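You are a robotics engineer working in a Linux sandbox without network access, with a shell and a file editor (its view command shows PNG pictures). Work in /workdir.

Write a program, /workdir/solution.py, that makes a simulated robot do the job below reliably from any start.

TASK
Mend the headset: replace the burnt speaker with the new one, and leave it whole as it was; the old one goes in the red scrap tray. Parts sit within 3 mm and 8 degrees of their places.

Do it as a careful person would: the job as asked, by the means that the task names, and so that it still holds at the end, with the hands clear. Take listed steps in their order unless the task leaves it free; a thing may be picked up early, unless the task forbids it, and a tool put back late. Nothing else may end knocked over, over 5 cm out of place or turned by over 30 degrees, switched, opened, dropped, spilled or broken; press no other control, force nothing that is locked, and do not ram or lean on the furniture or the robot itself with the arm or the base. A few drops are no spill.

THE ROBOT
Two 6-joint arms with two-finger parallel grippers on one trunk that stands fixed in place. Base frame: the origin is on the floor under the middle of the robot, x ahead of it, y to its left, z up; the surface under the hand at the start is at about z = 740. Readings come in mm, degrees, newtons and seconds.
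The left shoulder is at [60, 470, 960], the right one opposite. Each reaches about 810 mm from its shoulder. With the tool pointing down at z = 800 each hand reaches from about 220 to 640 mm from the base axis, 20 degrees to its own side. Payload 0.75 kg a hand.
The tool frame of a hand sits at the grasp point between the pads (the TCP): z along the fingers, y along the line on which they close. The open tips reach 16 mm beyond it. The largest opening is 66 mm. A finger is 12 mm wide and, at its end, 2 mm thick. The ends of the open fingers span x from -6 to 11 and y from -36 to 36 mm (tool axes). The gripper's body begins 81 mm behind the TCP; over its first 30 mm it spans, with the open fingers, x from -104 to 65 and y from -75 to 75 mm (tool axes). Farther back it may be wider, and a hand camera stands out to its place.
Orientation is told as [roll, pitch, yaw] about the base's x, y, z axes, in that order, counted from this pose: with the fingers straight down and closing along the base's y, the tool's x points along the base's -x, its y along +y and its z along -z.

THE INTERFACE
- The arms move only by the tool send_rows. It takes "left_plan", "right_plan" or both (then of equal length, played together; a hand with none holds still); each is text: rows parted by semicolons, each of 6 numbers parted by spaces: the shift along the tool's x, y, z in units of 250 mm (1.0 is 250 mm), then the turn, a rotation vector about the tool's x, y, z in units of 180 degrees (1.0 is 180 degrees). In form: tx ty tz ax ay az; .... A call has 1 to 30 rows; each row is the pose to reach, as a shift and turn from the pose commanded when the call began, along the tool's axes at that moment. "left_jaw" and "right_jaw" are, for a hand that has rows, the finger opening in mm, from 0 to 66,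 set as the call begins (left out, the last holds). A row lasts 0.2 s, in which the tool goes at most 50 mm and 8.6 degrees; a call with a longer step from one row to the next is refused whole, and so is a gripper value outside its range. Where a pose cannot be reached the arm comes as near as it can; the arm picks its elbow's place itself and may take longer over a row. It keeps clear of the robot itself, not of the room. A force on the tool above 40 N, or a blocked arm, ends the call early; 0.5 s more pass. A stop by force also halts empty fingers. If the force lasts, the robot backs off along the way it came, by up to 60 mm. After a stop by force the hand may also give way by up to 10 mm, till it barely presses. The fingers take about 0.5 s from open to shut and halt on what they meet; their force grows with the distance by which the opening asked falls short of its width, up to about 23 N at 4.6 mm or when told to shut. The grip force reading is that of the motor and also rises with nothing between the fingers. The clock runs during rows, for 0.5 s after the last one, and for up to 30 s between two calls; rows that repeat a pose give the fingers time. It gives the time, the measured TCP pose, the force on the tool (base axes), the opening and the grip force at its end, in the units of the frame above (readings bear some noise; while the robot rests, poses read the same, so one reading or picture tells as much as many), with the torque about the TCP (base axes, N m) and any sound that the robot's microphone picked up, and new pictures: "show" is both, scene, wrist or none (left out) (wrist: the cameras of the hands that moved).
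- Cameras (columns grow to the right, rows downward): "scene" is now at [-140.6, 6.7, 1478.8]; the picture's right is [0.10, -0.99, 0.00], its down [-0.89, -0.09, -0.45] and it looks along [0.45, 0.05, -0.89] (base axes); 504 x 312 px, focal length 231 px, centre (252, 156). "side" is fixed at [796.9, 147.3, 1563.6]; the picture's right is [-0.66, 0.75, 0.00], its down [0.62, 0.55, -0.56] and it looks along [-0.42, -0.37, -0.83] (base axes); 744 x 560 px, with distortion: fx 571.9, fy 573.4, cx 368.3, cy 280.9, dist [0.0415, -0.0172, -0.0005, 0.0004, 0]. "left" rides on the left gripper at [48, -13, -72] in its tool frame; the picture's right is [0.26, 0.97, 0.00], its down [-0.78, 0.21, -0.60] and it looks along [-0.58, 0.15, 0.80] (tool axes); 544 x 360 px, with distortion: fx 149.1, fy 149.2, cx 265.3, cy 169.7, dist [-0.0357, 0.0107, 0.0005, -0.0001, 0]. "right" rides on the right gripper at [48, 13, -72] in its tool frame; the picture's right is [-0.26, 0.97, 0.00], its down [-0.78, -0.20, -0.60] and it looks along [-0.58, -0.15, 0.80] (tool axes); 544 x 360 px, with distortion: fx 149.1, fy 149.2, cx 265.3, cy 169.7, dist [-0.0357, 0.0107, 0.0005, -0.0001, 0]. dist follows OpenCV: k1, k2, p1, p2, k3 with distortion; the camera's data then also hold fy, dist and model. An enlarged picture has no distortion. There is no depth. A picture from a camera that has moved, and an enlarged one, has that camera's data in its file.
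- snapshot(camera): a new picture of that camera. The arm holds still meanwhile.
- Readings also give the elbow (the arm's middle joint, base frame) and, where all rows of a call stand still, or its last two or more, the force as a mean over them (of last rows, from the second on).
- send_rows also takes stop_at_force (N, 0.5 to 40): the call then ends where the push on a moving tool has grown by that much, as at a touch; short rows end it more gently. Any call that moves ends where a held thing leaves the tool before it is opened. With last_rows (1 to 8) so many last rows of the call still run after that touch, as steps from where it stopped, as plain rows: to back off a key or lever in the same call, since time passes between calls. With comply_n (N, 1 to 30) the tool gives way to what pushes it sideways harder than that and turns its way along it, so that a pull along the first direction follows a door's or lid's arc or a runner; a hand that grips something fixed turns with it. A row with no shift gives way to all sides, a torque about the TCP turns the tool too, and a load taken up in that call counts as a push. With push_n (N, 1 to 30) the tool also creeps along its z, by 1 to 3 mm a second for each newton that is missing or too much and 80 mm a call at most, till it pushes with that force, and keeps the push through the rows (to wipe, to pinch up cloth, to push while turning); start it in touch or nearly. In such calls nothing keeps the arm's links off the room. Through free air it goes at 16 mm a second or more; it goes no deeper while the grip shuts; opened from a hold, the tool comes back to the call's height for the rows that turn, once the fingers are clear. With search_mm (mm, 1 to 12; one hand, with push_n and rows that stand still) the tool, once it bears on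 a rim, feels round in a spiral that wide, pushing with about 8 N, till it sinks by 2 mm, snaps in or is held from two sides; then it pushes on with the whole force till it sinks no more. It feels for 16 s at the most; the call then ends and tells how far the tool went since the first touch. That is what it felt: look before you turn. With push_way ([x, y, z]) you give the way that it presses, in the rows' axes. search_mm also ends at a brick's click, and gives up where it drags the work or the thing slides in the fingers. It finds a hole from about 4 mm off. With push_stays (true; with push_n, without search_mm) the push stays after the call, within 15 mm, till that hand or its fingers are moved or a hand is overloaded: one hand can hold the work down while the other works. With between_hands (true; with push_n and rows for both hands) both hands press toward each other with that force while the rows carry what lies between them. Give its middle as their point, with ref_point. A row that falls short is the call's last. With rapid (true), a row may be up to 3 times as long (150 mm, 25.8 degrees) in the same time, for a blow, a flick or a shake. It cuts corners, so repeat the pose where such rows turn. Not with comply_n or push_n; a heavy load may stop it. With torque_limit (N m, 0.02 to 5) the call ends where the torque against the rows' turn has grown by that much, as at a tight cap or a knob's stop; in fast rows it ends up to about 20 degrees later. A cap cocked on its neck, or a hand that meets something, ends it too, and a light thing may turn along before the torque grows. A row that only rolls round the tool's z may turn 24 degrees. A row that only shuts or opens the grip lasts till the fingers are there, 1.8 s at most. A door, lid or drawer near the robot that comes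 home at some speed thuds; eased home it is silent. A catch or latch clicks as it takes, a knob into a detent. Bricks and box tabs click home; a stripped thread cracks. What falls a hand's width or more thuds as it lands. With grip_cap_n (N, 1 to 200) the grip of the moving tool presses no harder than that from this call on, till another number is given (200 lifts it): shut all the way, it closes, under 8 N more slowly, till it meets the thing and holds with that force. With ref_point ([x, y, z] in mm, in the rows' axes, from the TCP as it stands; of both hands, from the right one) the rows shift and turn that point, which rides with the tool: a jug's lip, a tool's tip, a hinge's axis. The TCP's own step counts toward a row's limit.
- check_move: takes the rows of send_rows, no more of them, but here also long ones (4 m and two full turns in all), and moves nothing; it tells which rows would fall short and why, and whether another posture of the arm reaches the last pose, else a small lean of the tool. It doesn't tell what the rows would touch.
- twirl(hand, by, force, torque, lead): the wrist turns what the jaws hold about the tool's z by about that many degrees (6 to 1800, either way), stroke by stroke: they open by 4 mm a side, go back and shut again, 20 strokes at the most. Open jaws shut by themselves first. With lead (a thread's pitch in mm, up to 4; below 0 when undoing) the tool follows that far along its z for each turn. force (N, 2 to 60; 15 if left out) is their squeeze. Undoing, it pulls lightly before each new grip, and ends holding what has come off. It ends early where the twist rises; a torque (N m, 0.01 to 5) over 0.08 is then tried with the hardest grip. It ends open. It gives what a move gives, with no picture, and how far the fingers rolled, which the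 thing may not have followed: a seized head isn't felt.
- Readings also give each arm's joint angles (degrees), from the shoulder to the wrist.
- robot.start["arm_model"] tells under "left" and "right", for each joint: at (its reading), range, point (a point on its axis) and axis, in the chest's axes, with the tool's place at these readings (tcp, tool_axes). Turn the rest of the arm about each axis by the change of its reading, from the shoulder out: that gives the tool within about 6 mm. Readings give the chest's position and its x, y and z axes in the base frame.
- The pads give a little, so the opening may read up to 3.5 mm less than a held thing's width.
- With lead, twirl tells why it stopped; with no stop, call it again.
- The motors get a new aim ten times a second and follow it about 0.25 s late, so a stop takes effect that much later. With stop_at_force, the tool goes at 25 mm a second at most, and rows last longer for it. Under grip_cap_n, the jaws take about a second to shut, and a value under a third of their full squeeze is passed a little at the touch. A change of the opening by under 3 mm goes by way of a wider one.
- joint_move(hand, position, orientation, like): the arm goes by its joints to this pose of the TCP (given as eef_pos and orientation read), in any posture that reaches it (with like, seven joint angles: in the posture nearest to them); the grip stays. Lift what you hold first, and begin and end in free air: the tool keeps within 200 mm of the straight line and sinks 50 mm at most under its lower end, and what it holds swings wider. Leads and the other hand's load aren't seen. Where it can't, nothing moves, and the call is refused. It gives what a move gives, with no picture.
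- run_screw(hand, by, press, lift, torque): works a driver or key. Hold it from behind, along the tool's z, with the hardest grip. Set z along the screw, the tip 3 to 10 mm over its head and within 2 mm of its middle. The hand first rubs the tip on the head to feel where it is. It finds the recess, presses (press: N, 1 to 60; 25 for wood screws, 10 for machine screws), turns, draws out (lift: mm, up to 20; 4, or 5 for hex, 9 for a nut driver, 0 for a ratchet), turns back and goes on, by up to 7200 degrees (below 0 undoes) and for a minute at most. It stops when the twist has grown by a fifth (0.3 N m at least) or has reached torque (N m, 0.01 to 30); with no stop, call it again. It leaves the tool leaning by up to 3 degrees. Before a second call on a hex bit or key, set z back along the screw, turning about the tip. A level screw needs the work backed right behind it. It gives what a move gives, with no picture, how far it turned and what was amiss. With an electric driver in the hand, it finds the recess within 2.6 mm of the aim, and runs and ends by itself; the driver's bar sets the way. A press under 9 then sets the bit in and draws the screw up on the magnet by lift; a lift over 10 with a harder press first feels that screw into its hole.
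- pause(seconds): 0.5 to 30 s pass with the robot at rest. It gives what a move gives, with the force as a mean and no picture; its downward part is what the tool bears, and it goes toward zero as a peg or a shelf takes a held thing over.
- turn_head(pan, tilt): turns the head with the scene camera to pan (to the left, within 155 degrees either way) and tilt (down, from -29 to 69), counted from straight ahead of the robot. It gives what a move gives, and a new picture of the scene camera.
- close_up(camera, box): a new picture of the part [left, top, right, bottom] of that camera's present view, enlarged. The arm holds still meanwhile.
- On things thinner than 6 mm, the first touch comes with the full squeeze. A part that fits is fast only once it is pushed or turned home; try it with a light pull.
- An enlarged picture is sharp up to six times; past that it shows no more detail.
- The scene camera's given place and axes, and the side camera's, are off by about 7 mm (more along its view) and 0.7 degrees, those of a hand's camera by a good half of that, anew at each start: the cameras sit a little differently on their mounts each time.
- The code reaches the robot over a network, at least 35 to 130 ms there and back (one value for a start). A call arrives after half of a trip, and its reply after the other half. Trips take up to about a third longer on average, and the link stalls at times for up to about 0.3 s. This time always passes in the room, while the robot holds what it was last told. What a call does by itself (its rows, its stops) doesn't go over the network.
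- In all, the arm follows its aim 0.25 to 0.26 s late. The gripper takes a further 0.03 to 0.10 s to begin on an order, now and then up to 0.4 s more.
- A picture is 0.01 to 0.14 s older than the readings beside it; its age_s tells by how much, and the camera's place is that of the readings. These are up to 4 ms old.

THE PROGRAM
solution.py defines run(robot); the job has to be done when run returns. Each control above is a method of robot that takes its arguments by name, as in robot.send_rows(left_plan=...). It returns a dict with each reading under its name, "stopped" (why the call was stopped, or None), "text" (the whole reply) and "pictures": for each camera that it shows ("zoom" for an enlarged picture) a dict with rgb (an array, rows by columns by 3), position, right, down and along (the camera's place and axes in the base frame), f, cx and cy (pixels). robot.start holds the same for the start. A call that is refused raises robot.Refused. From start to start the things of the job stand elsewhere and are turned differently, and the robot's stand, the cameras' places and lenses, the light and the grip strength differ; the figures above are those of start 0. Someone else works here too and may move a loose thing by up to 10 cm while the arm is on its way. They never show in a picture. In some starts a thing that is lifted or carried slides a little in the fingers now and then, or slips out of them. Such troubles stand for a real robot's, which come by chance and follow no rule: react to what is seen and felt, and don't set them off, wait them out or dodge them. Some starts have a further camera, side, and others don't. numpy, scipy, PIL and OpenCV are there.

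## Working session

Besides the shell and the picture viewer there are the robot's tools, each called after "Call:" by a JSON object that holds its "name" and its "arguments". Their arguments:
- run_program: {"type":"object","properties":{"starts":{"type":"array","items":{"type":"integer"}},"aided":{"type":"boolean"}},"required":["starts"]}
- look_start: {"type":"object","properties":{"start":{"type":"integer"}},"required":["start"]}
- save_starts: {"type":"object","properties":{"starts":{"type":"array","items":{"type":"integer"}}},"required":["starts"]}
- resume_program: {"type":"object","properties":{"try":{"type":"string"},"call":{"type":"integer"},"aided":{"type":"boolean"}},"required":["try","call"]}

Start 0 reads:
time: 0.0
left_eef_pos: [350.6, 31.2, 1006.3]
left_orientation: [0.8, 0.5, -0.3]
left_contact_force: [0.1, -0.2, -0.3]
left_moment: [0.01, 0.0, 0.01]
left_finger_gap: 66.1
left_grasp_force: 0.0
left_joint angles: [56.5, 38.7, 0.0, 41.9, 0.0, 100.4, 56.2]
left_elbow: [190.4, 273.7, 1154.5]
right_eef_pos: [390.0, -315.6, 1101.1]
right_orientation: [-0.3, 0.6, 0.2]
right_contact_force: [-0.4, -0.1, -0.2]
right_moment: [-0.02, 0.0, -0.01]
right_finger_gap: 66.0
right_grasp_force: 0.1
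right_joint angles: [25.1, 2.0, 0.0, 79.8, 0.0, 99.0, 24.8]
right_elbow: [123.0, -438.4, 1263.0]
chest position: [0.1, -0.0, 959.9]
chest axes: [[1.0, 0.0, 0.0], [0.0, 1.0, 0.0], [0.0, 0.0, 1.0]]
head pan, tilt: [5.8, 63.1]
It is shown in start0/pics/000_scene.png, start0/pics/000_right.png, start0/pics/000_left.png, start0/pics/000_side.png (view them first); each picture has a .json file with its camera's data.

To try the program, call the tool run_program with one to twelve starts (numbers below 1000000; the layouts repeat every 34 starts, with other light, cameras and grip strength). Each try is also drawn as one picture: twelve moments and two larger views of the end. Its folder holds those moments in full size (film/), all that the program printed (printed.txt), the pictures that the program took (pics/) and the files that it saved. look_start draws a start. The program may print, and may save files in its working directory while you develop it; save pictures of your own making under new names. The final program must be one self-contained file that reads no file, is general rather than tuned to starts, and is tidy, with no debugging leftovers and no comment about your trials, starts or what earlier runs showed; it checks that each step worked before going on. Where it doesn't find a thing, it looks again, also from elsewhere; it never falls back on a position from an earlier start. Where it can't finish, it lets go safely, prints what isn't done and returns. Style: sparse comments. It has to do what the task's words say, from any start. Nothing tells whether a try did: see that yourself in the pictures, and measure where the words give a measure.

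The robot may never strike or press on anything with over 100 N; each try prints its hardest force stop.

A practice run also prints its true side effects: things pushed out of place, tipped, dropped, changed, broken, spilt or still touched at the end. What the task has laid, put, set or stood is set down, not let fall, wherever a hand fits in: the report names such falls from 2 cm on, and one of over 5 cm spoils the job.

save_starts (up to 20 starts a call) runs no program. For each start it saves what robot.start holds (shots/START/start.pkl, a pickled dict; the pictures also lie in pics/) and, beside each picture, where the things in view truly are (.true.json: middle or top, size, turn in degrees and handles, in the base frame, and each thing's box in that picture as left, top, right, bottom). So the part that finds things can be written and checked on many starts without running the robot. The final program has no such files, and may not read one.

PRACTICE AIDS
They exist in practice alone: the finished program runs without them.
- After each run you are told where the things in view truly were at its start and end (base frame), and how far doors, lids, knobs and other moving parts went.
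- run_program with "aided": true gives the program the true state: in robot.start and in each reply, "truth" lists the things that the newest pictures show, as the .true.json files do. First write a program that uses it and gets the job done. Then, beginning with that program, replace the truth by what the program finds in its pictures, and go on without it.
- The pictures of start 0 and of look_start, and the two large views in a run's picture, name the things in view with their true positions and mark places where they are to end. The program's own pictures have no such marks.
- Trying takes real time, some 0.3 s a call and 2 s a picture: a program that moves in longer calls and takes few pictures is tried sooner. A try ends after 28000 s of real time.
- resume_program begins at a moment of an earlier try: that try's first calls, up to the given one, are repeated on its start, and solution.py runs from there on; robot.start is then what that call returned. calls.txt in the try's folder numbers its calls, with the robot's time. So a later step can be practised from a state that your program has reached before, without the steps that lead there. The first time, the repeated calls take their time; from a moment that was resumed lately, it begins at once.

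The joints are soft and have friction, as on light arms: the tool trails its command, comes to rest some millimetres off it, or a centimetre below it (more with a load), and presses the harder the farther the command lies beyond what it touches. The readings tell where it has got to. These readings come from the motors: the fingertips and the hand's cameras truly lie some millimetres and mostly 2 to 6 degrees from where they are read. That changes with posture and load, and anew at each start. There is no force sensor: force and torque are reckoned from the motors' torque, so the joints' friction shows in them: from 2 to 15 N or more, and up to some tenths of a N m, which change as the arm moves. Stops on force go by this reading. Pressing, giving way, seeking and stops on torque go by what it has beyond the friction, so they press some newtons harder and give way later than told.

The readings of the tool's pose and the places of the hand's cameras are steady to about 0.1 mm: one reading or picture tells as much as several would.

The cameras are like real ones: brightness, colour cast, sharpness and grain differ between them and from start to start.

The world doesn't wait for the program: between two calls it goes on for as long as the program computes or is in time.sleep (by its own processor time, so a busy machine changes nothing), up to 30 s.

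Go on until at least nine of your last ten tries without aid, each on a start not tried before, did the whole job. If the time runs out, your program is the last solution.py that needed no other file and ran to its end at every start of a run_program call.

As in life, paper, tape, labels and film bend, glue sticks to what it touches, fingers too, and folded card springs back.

```bash
cd /workdir; ls -laR . | head -50; nproc; free -g; python3 -c "import cv2, scipy, numpy; print(cv2.__version__, scipy.__version__, numpy.__version__)"; cat start0/pics/*.json
```

```text
.:
total 16
drwxr-xr-x  4 agent agent 4096 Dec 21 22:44 .
drwxr-xr-x 22 root  root  4096 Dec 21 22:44 ..
drwxr-xr-x  2 agent agent 4096 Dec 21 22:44 pics
drwxr-xr-x  3 agent agent 4096 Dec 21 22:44 start0

./pics:
total 8
drwxr-xr-x 2 agent agent 4096 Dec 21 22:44 .
drwxr-xr-x 4 agent agent 4096 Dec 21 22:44 ..

./start0:
total 12
drwxr-xr-x 3 agent agent 4096 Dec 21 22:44 .
drwxr-xr-x 4 agent agent 4096 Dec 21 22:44 ..
drwxr-xr-x 2 agent agent 4096 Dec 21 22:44 pics

./start0/pics:
total 1240
drwxr-xr-x 2 agent agent   4096 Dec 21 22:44 .
drwxr-xr-x 3 agent agent   4096 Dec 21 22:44 ..
-rw-r--r-- 1 agent agent    271 Jan  1  1970 000_left.json
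-rw-r--r-- 1 agent agent 244728 Jan  1  1970 000_left.png
-rw-r--r-- 1 agent agent    276 Jan  1  1970 000_right.json
-rw-r--r-- 1 agent agent 244339 Jan  1  1970 000_right.png
-rw-r--r-- 1 agent agent    194 Jan  1  1970 000_scene.json
-rw-r--r-- 1 agent agent 211120 Jan  1  1970 000_scene.png
-rw-r--r-- 1 agent agent    273 Jan  1  1970 000_side.json
-rw-r--r-- 1 agent agent 538732 Jan  1  1970 000_side.png
2
               total        used        free      shared  buff/cache   available
Mem:               3           0           3           0           0           3
Swap:              0           0           0
4.12.0 1.16.1 2.3.5
{"position": [303.0, 18.0, 1079.5], "right": [-0.2509, 0.9679, 0.0188], "down": [0.7822, 0.1912, 0.593], "along": [0.5704, 0.1634, -0.805], "f": 149.1, "cx": 265.3, "cy": 169.7, "fy": 149.2, "dist": [-0.0357, 0.0107, 0.0005, -0.0001, 0], "model": "radial", "age_s": 0.05}{"position": [342.4, -303.4, 1173.9], "right": [0.2526, 0.9675, -0.0064], "down": [0.7825, -0.2005, 0.5894], "along": [0.569, -0.1539, -0.8078], "f": 149.1, "cx": 265.3, "cy": 169.7, "fy": 149.2, "dist": [-0.0357, 0.0107, 0.0005, -0.0001, 0], "model": "radial", "age_s": 0.03}{"position": [-140.6, 6.7, 1478.8], "right": [0.101, -0.9949, 0.0], "down": [-0.8871, -0.0901, -0.4526], "along": [0.4503, 0.0457, -0.8917], "f": 231.4, "cx": 252.0, "cy": 156.0, "age_s": 0.024}{"position": [796.9, 147.3, 1563.6], "right": [-0.6623, 0.7492, 0.0], "down": [0.6211, 0.5491, -0.5592], "along": [-0.419, -0.3704, -0.829], "f": 571.9, "cx": 368.3, "cy": 280.9, "fy": 573.4, "dist": [0.0415, -0.0172, -0.0005, 0.0004, 0], "model": "radial", "age_s": 0.106}
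```

View /workdir/start0/pics/000_scene.png

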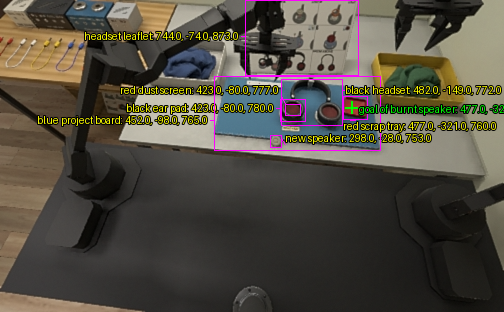

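View /workdir/start0/pics/000_right.png

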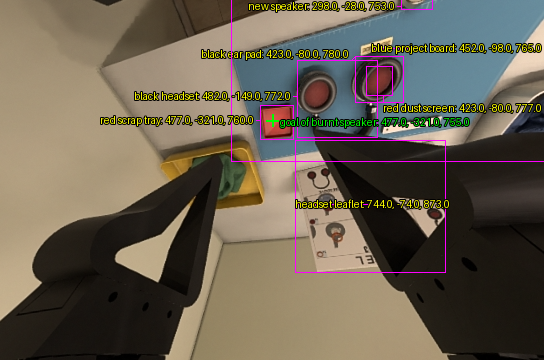

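View /workdir/start0/pics/000_left.png

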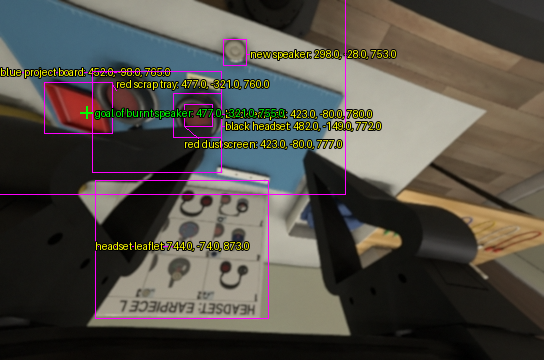

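View /workdir/start0/pics/000_side.png

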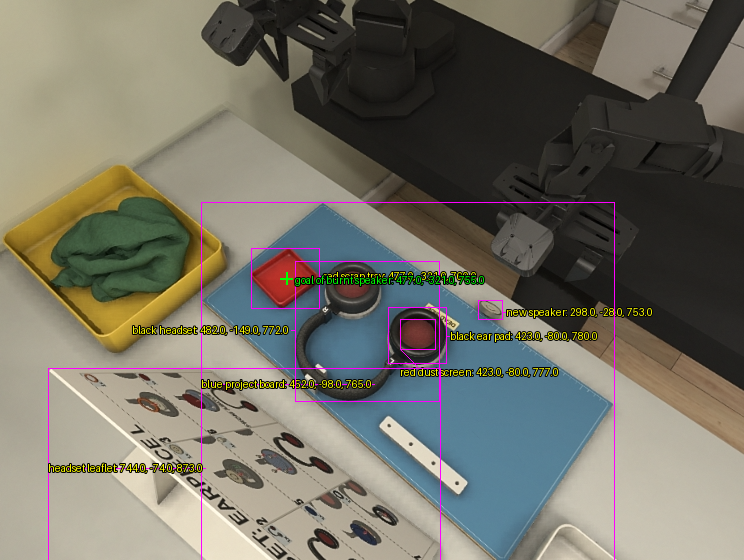

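Call:
{"name": "save_starts", "arguments": {"starts": [0,1,2,3,4,5,6,7,8,9,10,11,12,13,14,15,16]}}

```text
shots/0: start.pkl, pics/000_scene.true.json, pics/000_right.true.json, pics/000_left.true.json, pics/000_side.true.json
shots/1: start.pkl, pics/000_scene.true.json, pics/000_right.true.json, pics/000_left.true.json, pics/000_side.true.json
shots/2: start.pkl, pics/000_scene.true.json, pics/000_right.true.json, pics/000_left.true.json, pics/000_side.true.json
shots/3: start.pkl, pics/000_scene.true.json, pics/000_right.true.json, pics/000_left.true.json, pics/000_side.true.json
shots/4: start.pkl, pics/000_scene.true.json, pics/000_right.true.json, pics/000_left.true.json, pics/000_side.true.json
shots/5: start.pkl, pics/000_scene.true.json, pics/000_right.true.json, pics/000_left.true.json, pics/000_side.true.json
shots/6: start.pkl, pics/000_scene.true.json, pics/000_right.true.json, pics/000_left.true.json, pics/000_side.true.json
shots/7: start.pkl, pics/000_scene.true.json, pics/000_right.true.json, pics/000_left.true.json, pics/000_side.true.json
shots/8: start.pkl, pics/000_scene.true.json, pics/000_right.true.json, pics/000_left.true.json, pics/000_side.true.json
shots/9: start.pkl, pics/000_scene.true.json, pics/000_right.true.json, pics/000_left.true.json, pics/000_side.true.json
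shots/10: start.pkl, pics/000_scene.true.json, pics/000_right.true.json, pics/000_left.true.json, pics/000_side.true.json
shots/11: start.pkl, pics/000_scene.true.json, pics/000_right.true.json, pics/000_left.true.json, pics/000_side.true.json
shots/12: start.pkl, pics/000_scene.true.json, pics/000_right.true.json, pics/000_left.true.json, pics/000_side.true.json
shots/13: start.pkl, pics/000_scene.true.json, pics/000_right.true.json, pics/000_left.true.json, pics/000_side.true.json
shots/14: start.pkl, pics/000_scene.true.json, pics/000_right.true.json, pics/000_left.true.json, pics/000_side.true.json
shots/15: start.pkl, pics/000_scene.true.json, pics/000_right.true.json, pics/000_left.true.json, pics/000_side.true.json
shots/16: start.pkl, pics/000_scene.true.json, pics/000_right.true.json, pics/000_left.true.json, pics/000_side.true.json
```

Call:
{"name": "look_start", "arguments": {"start": 1}}

```text
time: 0.0
left_eef_pos: [282.6, 57.9, 1061.7]
left_orientation: [0.9, 0.6, -0.2]
left_contact_force: [-0.1, -0.5, 0.8]
left_moment: [-0.04, 0.0, 0.04]
left_finger_gap: 66.1
left_grasp_force: 0.1
left_joint angles: [61.6, 24.0, 0.0, 56.1, 0.1, 101.0, 61.3]
left_elbow: [143.3, 314.4, 1210.3]
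right_eef_pos: [329.4, -328.8, 1083.8]
right_orientation: [-0.4, 0.7, 0.1]
right_contact_force: [0.6, 0.2, -0.1]
right_moment: [-0.02, -0.02, -0.02]
right_finger_gap: 66.0
right_grasp_force: 0.1
right_joint angles: [27.7, -9.8, 0.0, 96.4, -0.1, 94.3, 27.6]
right_elbow: [67.8, -465.9, 1268.1]
chest position: [-0.0, -0.0, 960.0]
chest axes: [[1.0, 0.0, 0.0], [0.0, 1.0, 0.0], [0.0, 0.0, 1.0]]
head pan, tilt: [-5.6, 57.6]
pictures: runs/002_start1/pics/000_scene.png, runs/002_start1/pics/000_right.png, runs/002_start1/pics/000_left.png, runs/002_start1/pics/000_side.png
```

```bash
cd /workdir; cat shots/0/pics/000_side.true.json; echo; cat shots/1/pics/000_scene.true.json; python3 -c "
import pickle
d=pickle.load(open('shots/0/start.pkl','rb'))
for k,v in d.items():
    if k=='pictures':
        for c,p in v.items(): print(c,{a:(b if a!='rgb' else b.shape) for a,b in p.items()})
    else: print(k,repr(v))
"
```

```text
{"time_s": 0.0, "things": [{"name": "new speaker", "centre": [298.0, -28.0, 753.0], "size": [40.0, 40.0, 14.0], "yaw": -30.0, "tilt": 37, "foot_top_z": [731.0, 774.0], "box": [478, 300, 502, 319]}, {"name": "red dust screen", "centre": [423.0, -80.0, 777.0], "size": [55.0, 55.0, 7.0], "yaw": -90.0, "tilt": 0, "foot_top_z": [773.0, 781.0], "box": [400, 319, 435, 349]}, {"name": "black ear pad", "centre": [423.0, -80.0, 780.0], "size": [88.0, 88.0, 26.0], "yaw": -90.0, "tilt": 0, "foot_top_z": [767.0, 793.0], "box": [388, 307, 446, 363]}, {"name": "scrap", "top": [477.0, -321.0, 755.0], "size": [79.0, 79.0], "yaw": -6.0}, {"name": "blue project board", "centre": [452.0, -98.0, 765.0], "size": [600.0, 290.0, 51.0], "yaw": -90.0, "tilt": 0, "foot_top_z": [740.0, 791.0], "box": [201, 202, 614, 568]}, {"name": "black headset", "centre": [482.0, -149.0, 772.0], "size":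 [222.0, 207.0, 42.0], "yaw": -90.0, "tilt": 0, "foot_top_z": [751.0, 793.0], "box": [295, 261, 439, 401]}, {"name": "red scrap tray", "centre": [477.0, -321.0, 760.0], "size": [85.0, 85.0, 18.0], "yaw": -6.0, "tilt": 0, "foot_top_z": [751.0, 769.0], "box": [251, 248, 319, 308]}, {"name": "headset leaflet", "centre": [744.0, -74.0, 873.0], "size": [420.0, 193.0, 265.0], "yaw": -85.0, "tilt": 0, "foot_top_z": [740.0, 1005.0], "box": [48, 368, 440, 569]}]}
{"time_s": 0.0, "things": [{"name": "new speaker", "centre": [307.0, -356.0, 753.0], "size": [40.0, 40.0, 14.0], "yaw": -93.0, "tilt": 39, "foot_top_z": [735.0, 772.0], "box": [338, 144, 347, 156]}, {"name": "red dust screen", "centre": [373.0, -30.0, 777.0], "size": [55.0, 55.0, 7.0], "yaw": -90.0, "tilt": 0, "foot_top_z": [773.0, 781.0], "box": [236, 132, 252, 144]}, {"name": "black ear pad", "centre": [373.0, -30.0, 780.0], "size": [88.0, 88.0, 26.0], "yaw": -90.0, "tilt": 0, "foot_top_z": [767.0, 793.0], "box": [231, 127, 257, 151]}, {"name": "scrap", "top": [437.0, -288.0, 755.0], "size": [79.0, 79.0], "yaw": -90.0}, {"name": "red scrap tray", "centre": [437.0, -288.0, 760.0], "size": [85.0, 85.0, 18.0], "yaw": -90.0, "tilt": 0, "foot_top_z": [751.0, 769.0], "box": [300, 110, 328, 132]}, {"name": "blue project board", "centre": [402.0, -48.0, 765.0], "size": [600.0, 290.0, 51.0], "yaw": -90.0, "tilt": 0, "foot_top_z": [740.0, 791.0], "box": [160, 98, 343, 182]}, {"name": "black headset", "centre": [432.0, -99.0, 772.0], "size": [222.0, 207.0, 42.0], "yaw": -90.0, "tilt": 0, "foot_top_z": [751.0, 793.0], "box": [235, 101, 297, 152]}, {"name": "green t-shirt", "centre": [569.0, -522.0, 773.0], "corners": [[470.0, -513.0, 781.0], [606.0, -628.0, 751.0], [691.0, -565.0, 754.0], [565.0, -404.0, 759.0]], "top_z": 829.0, "box":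 [335, 69, 391, 105]}]}stopped None
text 'time: 0.0\nleft_eef_pos: [350.6, 31.2, 1006.3]\nleft_orientation: [0.8, 0.5, -0.3]\nleft_contact_force: [0.1, -0.2, -0.3]\nleft_moment: [0.01, 0.0, 0.01]\nleft_finger_gap: 66.1\nleft_grasp_force: 0.0\nleft_joint angles: [56.5, 38.7, 0.0, 41.9, 0.0, 100.4, 56.2]\nleft_elbow: [190.4, 273.7, 1154.5]\nright_eef_pos: [390.0, -315.6, 1101.1]\nright_orientation: [-0.3, 0.6, 0.2]\nright_contact_force: [-0.4, -0.1, -0.2]\nright_moment: [-0.02, 0.0, -0.01]\nright_finger_gap: 66.0\nright_grasp_force: 0.1\nright_joint angles: [25.1, 2.0, 0.0, 79.8, 0.0, 99.0, 24.8]\nright_elbow: [123.0, -438.4, 1263.0]\nchest position: [0.1, -0.0, 959.9]\nchest axes: [[1.0, 0.0, 0.0], [0.0, 1.0, 0.0], [0.0, 0.0, 1.0]]\nhead pan, tilt: [5.8, 63.1]'
time 0.0
left_eef_pos [350.6, 31.2, 1006.3]
left_orientation [0.8, 0.5, -0.3]
left_contact_force [0.1, -0.2, -0.3]
left_moment [0.01, 0.0, 0.01]
left_finger_gap 66.1
left_grasp_force 0.0
left_joint angles [56.5, 38.7, 0.0, 41.9, 0.0, 100.4, 56.2]
left_elbow [190.4, 273.7, 1154.5]
right_eef_pos [390.0, -315.6, 1101.1]
right_orientation [-0.3, 0.6, 0.2]
right_contact_force [-0.4, -0.1, -0.2]
right_moment [-0.02, 0.0, -0.01]
right_finger_gap 66.0
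right_grasp_force 0.1
right_joint angles [25.1, 2.0, 0.0, 79.8, 0.0, 99.0, 24.8]
right_elbow [123.0, -438.4, 1263.0]
chest position [0.1, -0.0, 959.9]
chest axes [[1.0, 0.0, 0.0], [0.0, 1.0, 0.0], [0.0, 0.0, 1.0]]
head pan, tilt [5.8, 63.1]
scene {'position': array([-140.6,    6.7, 1478.8]), 'right': array([ 0.101 , -0.9949,  0.    ]), 'down': array([-0.8871, -0.0901, -0.4526]), 'along': array([ 0.4503,  0.0457, -0.8917]), 'f': 231.4, 'cx': 252.0, 'cy': 156.0, 'age_s': 0.024, 'rgb': (312, 504, 3)}
right {'position': array([ 342.4, -303.4, 1173.9]), 'right': array([ 0.2526,  0.9675, -0.0064]), 'down': array([ 0.7825, -0.2005,  0.5894]), 'along': array([ 0.569 , -0.1539, -0.8078]), 'f': 149.1, 'cx': 265.3, 'cy': 169.7, 'fy': 149.2, 'dist': array([-0.0357,  0.0107,  0.0005, -0.0001,  0.    ]), 'model': 'radial', 'age_s': 0.03, 'rgb': (360, 544, 3)}
left {'position': array([ 303. ,   18. , 1079.5]), 'right': array([-0.2509,  0.9679,  0.0188]), 'down': array([0.7822, 0.1912, 0.593 ]), 'along': array([ 0.5704,  0.1634, -0.805 ]), 'f': 149.1, 'cx': 265.3, 'cy': 169.7, 'fy': 149.2, 'dist': array([-0.0357,  0.0107,  0.0005, -0.0001,  0.    ]), 'model': 'radial', 'age_s': 0.05, 'rgb': (360, 544, 3)}
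side {'position': array([ 796.9,  147.3, 1563.6]), 'right': array([-0.6623,  0.7492,  0.    ]), 'down': array([ 0.6211,  0.5491, -0.5592]), 'along': array([-0.419 , -0.3704, -0.829 ]), 'f': 571.9, 'cx': 368.3, 'cy': 280.9, 'fy': 573.4, 'dist': array([ 0.0415, -0.0172, -0.0005,  0.0004,  0.    ]), 'model': 'radial', 'age_s': 0.106, 'rgb': (560, 744, 3)}
arm_model {'left': {'at': [56.48, 38.69, 0.0, 41.9, 0.02, 100.44, 56.16], 'range': [[-175.0, 175.0], [-104.0, 70.0], [0.0, 0.0], [2.0, 178.0], [-175.0, 175.0], [-105.0, 126.0], [-175.0, 175.0]], 'point': [[60.0, 470.0, -48.0], [60.0, 470.0, 0.0], [60.0, 470.0, 0.0], [189.2, 274.9, 196.9], [298.2, 110.4, 229.6], [352.7, 28.2, 246.0], [351.6, 29.7, 141.3]], 'axis': [[0.0, 0.0, -1.0], [0.8336, 0.5523, 0.0], [0.0, 0.0, 0.0], [0.8336, 0.5523, 0.0], [-0.5449, 0.8224, -0.1635], [0.8337, 0.5523, -0.0003], [0.0102, -0.0149, 0.9998]], 'slides': [False, False, False, False, False, False, False], 'tcp': [350.7, 31.2, 46.3], 'tool_axes': [[-0.9999, 0.0046, 0.0095], [0.0048, 0.9999, 0.0148], [-0.0094, 0.0149, -0.9998]]}, 'right': {'at': [25.11, 1.98, 0.0, 79.77, -0.02, 98.99, 24.82], 'range': [[-175.0, 175.0], [-104.0, 70.0], [0.0, 0.0], [2.0, 178.0], [-175.0, 175.0], [-105.0, 126.0], [-175.0, 175.0]], 'point': [[60.0, -470.0, -48.1], [60.0, -470.0, 0.0], [60.0, -470.0, 0.0], [123.3, -440.3, 297.8], [302.5, -356.3, 326.5], [392.1, -314.3, 340.8], [390.9, -314.9, 236.1]], 'axis': [[0.0, 0.0, 1.0], [-0.4244, 0.9055, 0.0], [0.0, 0.0, 0.0], [-0.4244, 0.9055, 0.0], [0.8961, 0.42, 0.1435], [-0.4244, 0.9055, -0.0004], [-0.0116, -0.0059, -0.9999]], 'slides': [False, False, False, False, False, False, False], 'tcp': [389.9, -315.5, 141.1], 'tool_axes': [[-0.9999, -0.0042, 0.0109], [-0.0043, 1.0, -0.0058], [-0.0108, -0.0058, -0.9999]]}}
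```

View /workdir/runs/002_start1/pics/000_side.png

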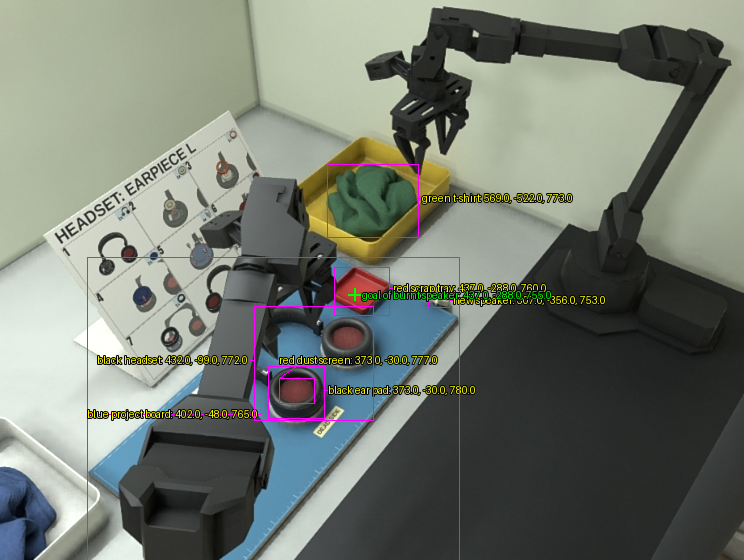

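Call:
{"name": "save_starts", "arguments": {"starts": [17,18,19,20,21,22,23,24,25,26,27,28,29,30,31,32,33]}}

```text
shots/17: start.pkl, pics/000_scene.true.json, pics/000_right.true.json, pics/000_left.true.json, pics/000_side.true.json
shots/18: start.pkl, pics/000_scene.true.json, pics/000_right.true.json, pics/000_left.true.json, pics/000_side.true.json
shots/19: start.pkl, pics/000_scene.true.json, pics/000_right.true.json, pics/000_left.true.json, pics/000_side.true.json
shots/20: start.pkl, pics/000_scene.true.json, pics/000_right.true.json, pics/000_left.true.json, pics/000_side.true.json
shots/21: start.pkl, pics/000_scene.true.json, pics/000_right.true.json, pics/000_left.true.json, pics/000_side.true.json
shots/22: start.pkl, pics/000_scene.true.json, pics/000_right.true.json, pics/000_left.true.json, pics/000_side.true.json
shots/23: start.pkl, pics/000_scene.true.json, pics/000_right.true.json, pics/000_left.true.json, pics/000_side.true.json
shots/24: start.pkl, pics/000_scene.true.json, pics/000_right.true.json, pics/000_left.true.json, pics/000_side.true.json
shots/25: start.pkl, pics/000_scene.true.json, pics/000_right.true.json, pics/000_left.true.json, pics/000_side.true.json
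shots/26: start.pkl, pics/000_scene.true.json, pics/000_right.true.json, pics/000_left.true.json, pics/000_side.true.json
shots/27: start.pkl, pics/000_scene.true.json, pics/000_right.true.json, pics/000_left.true.json, pics/000_side.true.json
shots/28: start.pkl, pics/000_scene.true.json, pics/000_right.true.json, pics/000_left.true.json, pics/000_side.true.json
shots/29: start.pkl, pics/000_scene.true.json, pics/000_right.true.json, pics/000_left.true.json, pics/000_side.true.json
shots/30: start.pkl, pics/000_scene.true.json, pics/000_right.true.json, pics/000_left.true.json, pics/000_side.true.json
shots/31: start.pkl, pics/000_scene.true.json, pics/000_right.true.json, pics/000_left.true.json, pics/000_side.true.json
shots/32: start.pkl, pics/000_scene.true.json, pics/000_right.true.json, pics/000_left.true.json, pics/000_side.true.json
shots/33: start.pkl, pics/000_scene.true.json, pics/000_right.true.json, pics/000_left.true.json, pics/000_side.true.json
```

```bash
cd /workdir; cat > tools_list.py <<'E'
import json,glob,pickle
for s in range(34):
    T={}
    for f in glob.glob(f'shots/{s}/pics/*.true.json'):
        for t in json.load(open(f))['things']: T[t['name']]=t
    d=pickle.load(open(f'shots/{s}/start.pkl','rb'))
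    print(s,list(d['pictures']),d['left_eef_pos'],d['right_eef_pos'])
    print('    ','; '.join(f"{n} {t.get('centre',t.get('top'))} y{t.get('yaw')} t{t.get('tilt')}" for n,t in T.items() if n!='scrap' and 'shirt' not in n and 'screen' not in n))
E
python3 tools_list.py
cat > solution.py <<'E'
import numpy as np
from PIL import Image
def run(robot):
    print([m for m in dir(robot) if not m.startswith('_')])
    r=robot.turn_head(pan=-5,tilt=45)
    r=robot.joint_move(hand='left',position=[350,330,1050],orientation=[0,0,0])
    print(r['text'])
    r=robot.snapshot(camera='scene')
    print(r['text'])
    r=robot.close_up(camera='scene',box=[180,40,330,140])
    r=robot.snapshot(camera='side')
    r=robot.close_up(camera='side',box=[40,100,300,400])
    r=robot.close_up(camera='side',box=[240,290,400,450])
    r=robot.close_up(camera='side',box=[400,260,480,340])
    print(r['text'])
    for k,v in r['pictures']['zoom'].items(): print(k, v if k!='rgb' else v.shape)
E
```

```text
0 ['scene', 'right', 'left', 'side'] [350.6, 31.2, 1006.3] [390.0, -315.6, 1101.1]
     new speaker [298.0, -28.0, 753.0] y-30.0 t37; black ear pad [423.0, -80.0, 780.0] y-90.0 t0; blue project board [452.0, -98.0, 765.0] y-90.0 t0; black headset [482.0, -149.0, 772.0] y-90.0 t0; red scrap tray [477.0, -321.0, 760.0] y-6.0 t0; headset leaflet [744.0, -74.0, 873.0] y-85.0 t0
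1 ['scene', 'right', 'left', 'side'] [282.6, 57.9, 1061.7] [329.4, -328.8, 1083.8]
     new speaker [307.0, -356.0, 753.0] y-93.0 t39; black ear pad [373.0, -30.0, 780.0] y-90.0 t0; red scrap tray [437.0, -288.0, 760.0] y-90.0 t0; blue project board [402.0, -48.0, 765.0] y-90.0 t0; black headset [432.0, -99.0, 772.0] y-90.0 t0
2 ['scene', 'right', 'left', 'side'] [326.8, 133.2, 1024.7] [323.6, -140.9, 1010.3]
     new speaker [324.0, -85.0, 758.0] y-99.0 t0; black ear pad [423.0, 20.0, 780.0] y-90.0 t0; red scrap tray [312.0, -232.0, 760.0] y-158.0 t0; black headset [482.0, -49.0, 772.0] y-90.0 t0; blue project board [452.0, 2.0, 765.0] y-90.0 t0
3 ['scene', 'right', 'left', 'side'] [347.4, 56.8, 971.4] [304.3, -179.6, 1097.0]
     new speaker [321.0, -276.0, 758.0] y31.0 t0; black ear pad [373.0, 20.0, 780.0] y-90.0 t0; blue project board [402.0, 2.0, 765.0] y-90.0 t0; black headset [432.0, -49.0, 772.0] y-90.0 t0; red scrap tray [437.0, -238.0, 760.0] y-90.0 t0; headset leaflet [697.0, -75.0, 873.0] y-87.0 t0
4 ['scene', 'right', 'left', 'side'] [329.8, 127.2, 1051.8] [363.0, -205.9, 1053.1]
     new speaker [328.0, -184.0, 758.0] y-30.0 t0; black ear pad [423.0, 20.0, 780.0] y-90.0 t0; red scrap tray [487.0, -238.0, 760.0] y-90.0 t0; black headset [482.0, -49.0, 772.0] y-90.0 t0; blue project board [452.0, 2.0, 765.0] y-90.0 t0
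5 ['scene', 'right', 'left', 'side'] [340.0, 93.6, 1026.4] [314.2, -161.0, 1091.5]
     new speaker [393.0, -309.0, 749.0] y56.0 t15; black ear pad [423.0, 20.0, 780.0] y-90.0 t0; blue project board [452.0, 2.0, 765.0] y-90.0 t0; black headset [482.0, -49.0, 772.0] y-90.0 t0; red scrap tray [487.0, -238.0, 760.0] y-90.0 t0; headset leaflet [734.0, -15.0, 873.0] y-92.0 t0
6 ['scene', 'right', 'left', 'side'] [271.2, 98.9, 1062.1] [365.9, -198.6, 994.7]
     new speaker [354.0, -243.0, 758.0] y-61.0 t0; black ear pad [423.0, 20.0, 780.0] y-90.0 t0; red scrap tray [487.0, -238.0, 760.0] y-90.0 t0; black headset [482.0, -49.0, 772.0] y-90.0 t0; blue project board [452.0, 2.0, 765.0] y-90.0 t0; yellow basket [632.0, -466.0, 770.0] y-90.0 t0
7 ['scene', 'right', 'left', 'side'] [284.6, 45.9, 1055.8] [445.3, -336.1, 1006.8]
     new speaker [373.0, -309.0, 749.0] y12.0 t15; black ear pad [423.0, 20.0, 780.0] y-90.0 t0; red scrap tray [487.0, -238.0, 760.0] y-90.0 t0; yellow basket [632.0, -466.0, 770.0] y-90.0 t0; blue project board [452.0, 2.0, 765.0] y-90.0 t0; black headset [482.0, -49.0, 772.0] y-90.0 t0
8 ['scene', 'right', 'left', 'side'] [286.3, 34.0, 1037.8] [302.4, -183.9, 1080.6]
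     new speaker [289.0, -124.0, 758.0] y32.0 t0; black ear pad [373.0, -30.0, 780.0] y-90.0 t0; blue project board [402.0, -48.0, 765.0] y-90.0 t0; black headset [432.0, -99.0, 772.0] y-90.0 t0; red scrap tray [437.0, -288.0, 760.0] y-90.0 t0; headset leaflet [683.0, 35.0, 873.0] y-94.0 t0
9 ['scene', 'right', 'left', 'side'] [273.3, 93.7, 1085.4] [329.6, -125.9, 1050.2]
     new speaker [335.0, 68.0, 758.0] y-20.0 t0; black ear pad [423.0, 20.0, 780.0] y-90.0 t0; black headset [482.0, -49.0, 772.0] y-90.0 t0; blue project board [452.0, 2.0, 765.0] y-90.0 t0; red scrap tray [487.0, -238.0, 760.0] y-90.0 t0
10 ['scene', 'right', 'left', 'side'] [345.3, 68.9, 998.2] [315.9, -157.8, 1087.5]
     new speaker [348.0, -230.0, 758.0] y142.0 t0; black ear pad [423.0, 20.0, 780.0] y-90.0 t0; blue project board [452.0, 2.0, 765.0] y-90.0 t0; black headset [482.0, -49.0, 772.0] y-90.0 t0; red scrap tray [444.0, -281.0, 760.0] y18.0 t0
11 ['scene', 'right', 'left', 'side'] [283.7, 54.1, 1044.9] [445.8, -392.3, 1050.9]
     new speaker [321.0, -246.0, 758.0] y-162.0 t0; black ear pad [423.0, -30.0, 780.0] y-90.0 t0; red scrap tray [389.0, -360.0, 758.0] y-14.0 t10; blue project board [452.0, -48.0, 765.0] y-90.0 t0; yellow basket [632.0, -516.0, 770.0] y-90.0 t0; black headset [482.0, -99.0, 772.0] y-90.0 t0
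12 ['scene', 'right', 'left', 'side'] [270.8, 100.0, 1059.0] [306.3, -175.8, 1061.9]
     new speaker [281.0, -114.0, 747.0] y9.0 t0; black ear pad [423.0, 20.0, 780.0] y-90.0 t0; red scrap tray [465.0, -235.0, 760.0] y160.0 t0; black headset [482.0, -49.0, 772.0] y-90.0 t0; blue project board [452.0, 2.0, 765.0] y-90.0 t0
13 ['scene', 'right', 'left', 'side'] [275.0, 88.5, 1067.8] [438.0, -288.1, 1001.5]
     new speaker [286.0, -243.0, 747.0] y-14.0 t0; black ear pad [423.0, 20.0, 780.0] y-90.0 t0; red scrap tray [409.0, -270.0, 760.0] y-79.0 t0; black headset [482.0, -49.0, 772.0] y-90.0 t0; yellow basket [632.0, -466.0, 770.0] y-90.0 t0; blue project board [452.0, 2.0, 765.0] y-90.0 t0
14 ['scene', 'right', 'left', 'side'] [320.9, 148.1, 1061.3] [323.3, -140.2, 1052.1]
     new speaker [338.0, 56.0, 758.0] y-35.0 t0; blue speaker plate [423.0, 20.0, 773.0] y-90.0 t0; black ear pad [423.0, 20.0, 780.0] y-90.0 t0; black headset [482.0, -49.0, 772.0] y-90.0 t0; red scrap tray [487.0, -238.0, 760.0] y-90.0 t0; blue project board [452.0, 2.0, 765.0] y-90.0 t0
15 ['scene', 'right', 'left', 'side'] [333.1, 115.1, 1025.9] [308.6, -172.3, 1087.6]
     new speaker [336.0, -261.0, 758.0] y-86.0 t0; black ear pad [423.0, 20.0, 780.0] y-90.0 t0; blue project board [452.0, 2.0, 765.0] y-90.0 t0; black headset [482.0, -49.0, 772.0] y-90.0 t0; red scrap tray [430.0, -265.0, 760.0] y-77.0 t0
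16 ['scene', 'right', 'left', 'side'] [345.5, 69.6, 1012.3] [314.2, -159.8, 1056.8]
     new speaker [339.0, -308.0, 752.0] y-15.0 t35; black ear pad [423.0, 20.0, 780.0] y-90.0 t0; blue project board [452.0, 2.0, 765.0] y-90.0 t0; black headset [482.0, -49.0, 772.0] y-90.0 t0; red scrap tray [469.0, -246.0, 760.0] y99.0 t0
17 ['scene', 'right', 'left', 'side'] [349.2, 46.5, 971.3] [292.8, -198.6, 1096.2]
     new speaker [307.0, -344.0, 758.0] y-40.0 t0; black ear pad [373.0, -30.0, 780.0] y-90.0 t0; blue project board [402.0, -48.0, 765.0] y-90.0 t0; black headset [432.0, -99.0, 772.0] y-90.0 t0; red scrap tray [437.0, -288.0, 760.0] y-90.0 t0; headset leaflet [742.0, -62.0, 873.0] y-95.0 t0
18 ['scene', 'right', 'left', 'side'] [348.7, 47.9, 971.5] [311.4, -165.7, 1096.0]
     new speaker [310.0, -264.0, 758.0] y178.0 t0; blue speaker plate [323.0, 20.0, 773.0] y-90.0 t0; black ear pad [323.0, 20.0, 780.0] y-90.0 t0; blue project board [352.0, 2.0, 765.0] y-90.0 t0; black headset [382.0, -49.0, 772.0] y-90.0 t0; red scrap tray [387.0, -238.0, 760.0] y-90.0 t0; headset leaflet [684.0, -1.0, 873.0] y-101.0 t0
19 ['scene', 'right', 'left', 'side'] [273.6, 93.1, 1065.8] [313.1, -164.0, 1089.2]
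     new speaker [309.0, -229.0, 758.0] y-134.0 t0; black ear pad [423.0, 20.0, 780.0] y-90.0 t0; red scrap tray [431.0, -231.0, 760.0] y61.0 t0; black headset [482.0, -49.0, 772.0] y-90.0 t0; blue project board [452.0, 2.0, 765.0] y-90.0 t0
20 ['scene', 'right', 'left', 'side'] [287.3, 22.8, 1035.8] [342.6, -310.0, 1081.4]
     new speaker [353.0, -303.0, 758.0] y127.0 t0; black ear pad [373.0, -30.0, 780.0] y-90.0 t0; blue project board [402.0, -48.0, 765.0] y-90.0 t0; black headset [432.0, -99.0, 772.0] y-90.0 t0; red scrap tray [437.0, -288.0, 760.0] y-90.0 t0; headset leaflet [665.0, -56.0, 873.0] y-89.0 t0
21 ['scene', 'right', 'left', 'side'] [329.0, 128.9, 1024.7] [407.6, -242.7, 1033.2]
     new speaker [472.0, -239.0, 758.0] y135.0 t0; black ear pad [423.0, 20.0, 780.0] y-90.0 t0; red scrap tray [320.0, -104.0, 760.0] y89.0 t0; black headset [482.0, -49.0, 772.0] y-90.0 t0; blue project board [452.0, 2.0, 765.0] y-90.0 t0; yellow basket [632.0, -466.0, 770.0] y-90.0 t0
22 ['scene', 'right', 'left', 'side'] [342.2, 84.7, 1037.2] [352.8, -223.2, 1073.0]
     new speaker [327.0, -18.0, 758.0] y77.0 t0; black ear pad [423.0, 20.0, 780.0] y-90.0 t0; blue project board [452.0, 2.0, 765.0] y-90.0 t0; black headset [482.0, -49.0, 772.0] y-90.0 t0; red scrap tray [460.0, -233.0, 760.0] y-101.0 t0
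23 ['scene', 'right', 'left', 'side'] [264.2, 118.5, 1075.5] [379.9, -171.2, 972.7]
     new speaker [300.0, 47.0, 754.0] y-161.0 t43; black ear pad [423.0, 20.0, 780.0] y-90.0 t0; black headset [482.0, -49.0, 772.0] y-90.0 t0; red scrap tray [414.0, -285.0, 760.0] y-127.0 t0; blue project board [452.0, 2.0, 765.0] y-90.0 t0; yellow basket [632.0, -466.0, 770.0] y-90.0 t0
24 ['scene', 'right', 'left', 'side'] [333.4, 115.2, 1023.2] [326.9, -131.9, 1017.6]
     new speaker [278.0, 53.0, 758.0] y-19.0 t0; black ear pad [373.0, 20.0, 780.0] y-90.0 t0; black headset [432.0, -49.0, 772.0] y-90.0 t0; blue project board [402.0, 2.0, 765.0] y-90.0 t0; red scrap tray [316.0, -305.0, 759.0] y82.0 t12; headset leaflet [687.0, -55.0, 873.0] y-97.0 t0
25 ['scene', 'right', 'left', 'side'] [336.5, 107.0, 1041.4] [395.7, -288.8, 1001.9]
     new speaker [318.0, -173.0, 758.0] y69.0 t0; blue speaker plate [423.0, 20.0, 773.0] y-90.0 t0; black ear pad [423.0, 20.0, 780.0] y-90.0 t0; red scrap tray [361.0, -275.0, 760.0] y-16.0 t0; black headset [482.0, -49.0, 772.0] y-90.0 t0; blue project board [452.0, 2.0, 765.0] y-90.0 t0; yellow basket [632.0, -466.0, 770.0] y-90.0 t0; headset leaflet [735.0, -80.0, 873.0] y-89.0 t0
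26 ['scene', 'right', 'left', 'side'] [339.9, 91.2, 971.7] [358.9, -213.4, 1014.4]
     new speaker [299.0, -30.0, 754.0] y-157.0 t40; black ear pad [423.0, 20.0, 780.0] y-90.0 t0; blue project board [452.0, 2.0, 765.0] y-90.0 t0; red scrap tray [435.0, -248.0, 760.0] y-175.0 t0; black headset [482.0, -49.0, 772.0] y-90.0 t0
27 ['scene', 'right', 'left', 'side'] [346.2, 63.7, 971.5] [317.1, -156.0, 1064.3]
     new speaker [281.0, -236.0, 747.0] y175.0 t0; black ear pad [423.0, 20.0, 780.0] y-90.0 t0; blue project board [452.0, 2.0, 765.0] y-90.0 t0; black headset [482.0, -49.0, 772.0] y-90.0 t0; red scrap tray [471.0, -250.0, 760.0] y21.0 t0; headset leaflet [750.0, -35.0, 873.0] y-87.0 t0
28 ['scene', 'right', 'left', 'side'] [271.9, 97.9, 1060.8] [308.4, -171.8, 1085.7]
     new speaker [318.0, 80.0, 758.0] y-113.0 t0; black ear pad [423.0, 20.0, 780.0] y-90.0 t0; red scrap tray [458.0, -216.0, 760.0] y-179.0 t0; black headset [482.0, -49.0, 772.0] y-90.0 t0; blue project board [452.0, 2.0, 765.0] y-90.0 t0
29 ['scene', 'right', 'left', 'side'] [347.8, 54.9, 1009.6] [382.0, -286.8, 1008.1]
     new speaker [325.0, -279.0, 758.0] y-157.0 t0; black ear pad [423.0, 20.0, 780.0] y-90.0 t0; red scrap tray [428.0, -285.0, 760.0] y161.0 t0; blue project board [452.0, 2.0, 765.0] y-90.0 t0; black headset [482.0, -49.0, 772.0] y-90.0 t0; yellow basket [632.0, -466.0, 770.0] y-90.0 t0
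30 ['scene', 'right', 'left', 'side'] [270.9, 99.3, 1067.0] [332.9, -116.8, 1011.8]
     new speaker [440.0, 108.0, 758.0] y36.0 t0; black ear pad [423.0, 20.0, 780.0] y-90.0 t0; red scrap tray [359.0, -227.0, 760.0] y-110.0 t0; black headset [482.0, -49.0, 772.0] y-90.0 t0; blue project board [452.0, 2.0, 765.0] y-90.0 t0
31 ['scene', 'right', 'left', 'side'] [345.7, 68.6, 999.8] [360.5, -210.6, 1041.8]
     new speaker [308.0, -225.0, 758.0] y162.0 t0; black ear pad [423.0, 20.0, 780.0] y-90.0 t0; blue project board [452.0, 2.0, 765.0] y-90.0 t0; black headset [482.0, -49.0, 772.0] y-90.0 t0; red scrap tray [371.0, -322.0, 757.0] y68.0 t8
32 ['scene', 'right', 'left', 'side'] [342.9, 81.1, 1000.7] [313.6, -162.8, 1092.5]
     new speaker [297.0, -135.0, 753.0] y58.0 t36; black ear pad [423.0, 20.0, 780.0] y-90.0 t0; blue project board [452.0, 2.0, 765.0] y-90.0 t0; black headset [482.0, -49.0, 772.0] y-90.0 t0; red scrap tray [487.0, -238.0, 760.0] y-90.0 t0; headset leaflet [754.0, 78.0, 873.0] y-98.0 t0
33 ['scene', 'right', 'left', 'side'] [335.3, 110.7, 1044.6] [342.0, -239.4, 1038.5]
     new speaker [321.0, -198.0, 758.0] y103.0 t0; black ear pad [423.0, 20.0, 780.0] y-90.0 t0; red scrap tray [487.0, -238.0, 760.0] y-90.0 t0; blue project board [452.0, 2.0, 765.0] y-90.0 t0; black headset [482.0, -49.0, 772.0] y-90.0 t0
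```

Call:
{"name": "run_program", "arguments": {"starts": [1], "aided": true}}

```text
start 1: the program ran to its end; ended at 3 s after 8 calls; force stops 0; side effects: none; picture: runs/004_start1/film.png
truly, at the start (base frame, mm): new speaker middle [307.0, -356.0, 753.0], turned -93.0 degrees; red dust screen middle [373.0, -30.0, 777.0], turned -90.0 degrees; black ear pad middle [373.0, -30.0, 780.0], turned -90.0 degrees; scrap top [437.0, -288.0, 755.0], turned -90.0 degrees; red scrap tray middle [437.0, -288.0, 760.0], turned -90.0 degrees; blue project board middle [402.0, -48.0, 765.0], turned -90.0 degrees; black headset middle [432.0, -99.0, 772.0], turned -90.0 degrees; green t-shirt middle [569.0, -522.0, 773.0]
truly, at the end (base frame, mm): new speaker middle [307.0, -356.0, 753.0], turned -93.0 degrees; red dust screen middle [373.0, -30.0, 777.0], turned -90.0 degrees; black ear pad middle [373.0, -30.0, 780.0], turned -90.0 degrees; scrap top [437.0, -288.0, 755.0], turned -90.0 degrees; red scrap tray middle [437.0, -288.0, 760.0], turned -90.0 degrees; blue t-shirt middle [569.0, 414.0, 773.0]; cream basket middle [582.0, 420.0, 770.0], turned -90.0 degrees; black headset middle [432.0, -99.0, 772.0], turned -90.0 degrees; green t-shirt middle [569.0, -522.0, 773.0]; blue project board middle [402.0, -48.0, 765.0], turned -90.0 degrees
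['Refused', 'start']
time: 3.0
left_eef_pos: [351.3, 328.3, 1043.2]
left_orientation: [0.4, 1.2, 0.1]
left_contact_force: [2.6, -2.2, 2.2]
left_moment: [0.0, 0.05, -0.03]
left_finger_gap: 66.1
left_grasp_force: 0.1
left_joint angles: [25.9, -5.7, 0.0, 99.9, 0.2, 87.2, 25.9]
left_elbow: [87.0, 457.5, 1264.6]
right_eef_pos: [329.2, -328.8, 1083.9]
right_orientation: [-0.5, 0.8, 0.1]
right_contact_force: [0.0, 0.1, -1.2]
right_moment: [0.03, -0.08, 0.02]
right_finger_gap: 66.0
right_grasp_force: 0.1
right_joint angles: [27.7, -9.8, 0.0, 96.4, 0.0, 94.4, 27.6]
right_elbow: [67.8, -465.9, 1268.1]
chest position: [-0.0, -0.0, 960.0]
chest axes: [[1.0, 0.0, 0.0], [0.0, 1.0, 0.0], [0.0, 0.0, 1.0]]
head pan, tilt: [-5.0, 44.9]
taken
7.07 times; it has an f, cx and cy of its own
position [-154.8  501.  1734.8]
right [-0.8162 -0.5778  0.    ]
down [-0.4004  0.5656 -0.721 ]
along [ 0.4166 -0.5885 -0.6929]
f 5280.2
cx -134.9
cy 147.5
age_s 0.047
rgb (564, 744, 3)
```

```bash
cd /workdir; ls -R runs/004_start1; cat runs/004_start1/calls.txt
```

```text
runs/004_start1:
calls.txt
film
film.png
pics
printed.txt
solution.py

runs/004_start1/film:
00_0s.png
01_0s.png
02_1s.png
03_1s.png
04_1s.png
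05_1s.png
06_3s.png
07_3s.png
08_3s.png
09_3s.png
10_3s.png
11_3s.png

runs/004_start1/pics:
000_left.json
000_left.png
000_right.json
000_right.png
000_scene.json
000_scene.png
000_side.json
000_side.png
001_scene.json
001_scene.png
003_scene.json
003_scene.png
004_zoom.json
004_zoom.png
005_side.json
005_side.png
006_zoom.json
006_zoom.png
007_zoom.json
007_zoom.png
008_zoom.json
008_zoom.png
1 1.4 s turn_head
2 3.0 s joint_move
3 3.0 s snapshot
4 3.1 s close_up
5 3.1 s snapshot
6 3.2 s close_up
7 3.3 s close_up
8 3.4 s close_up
```

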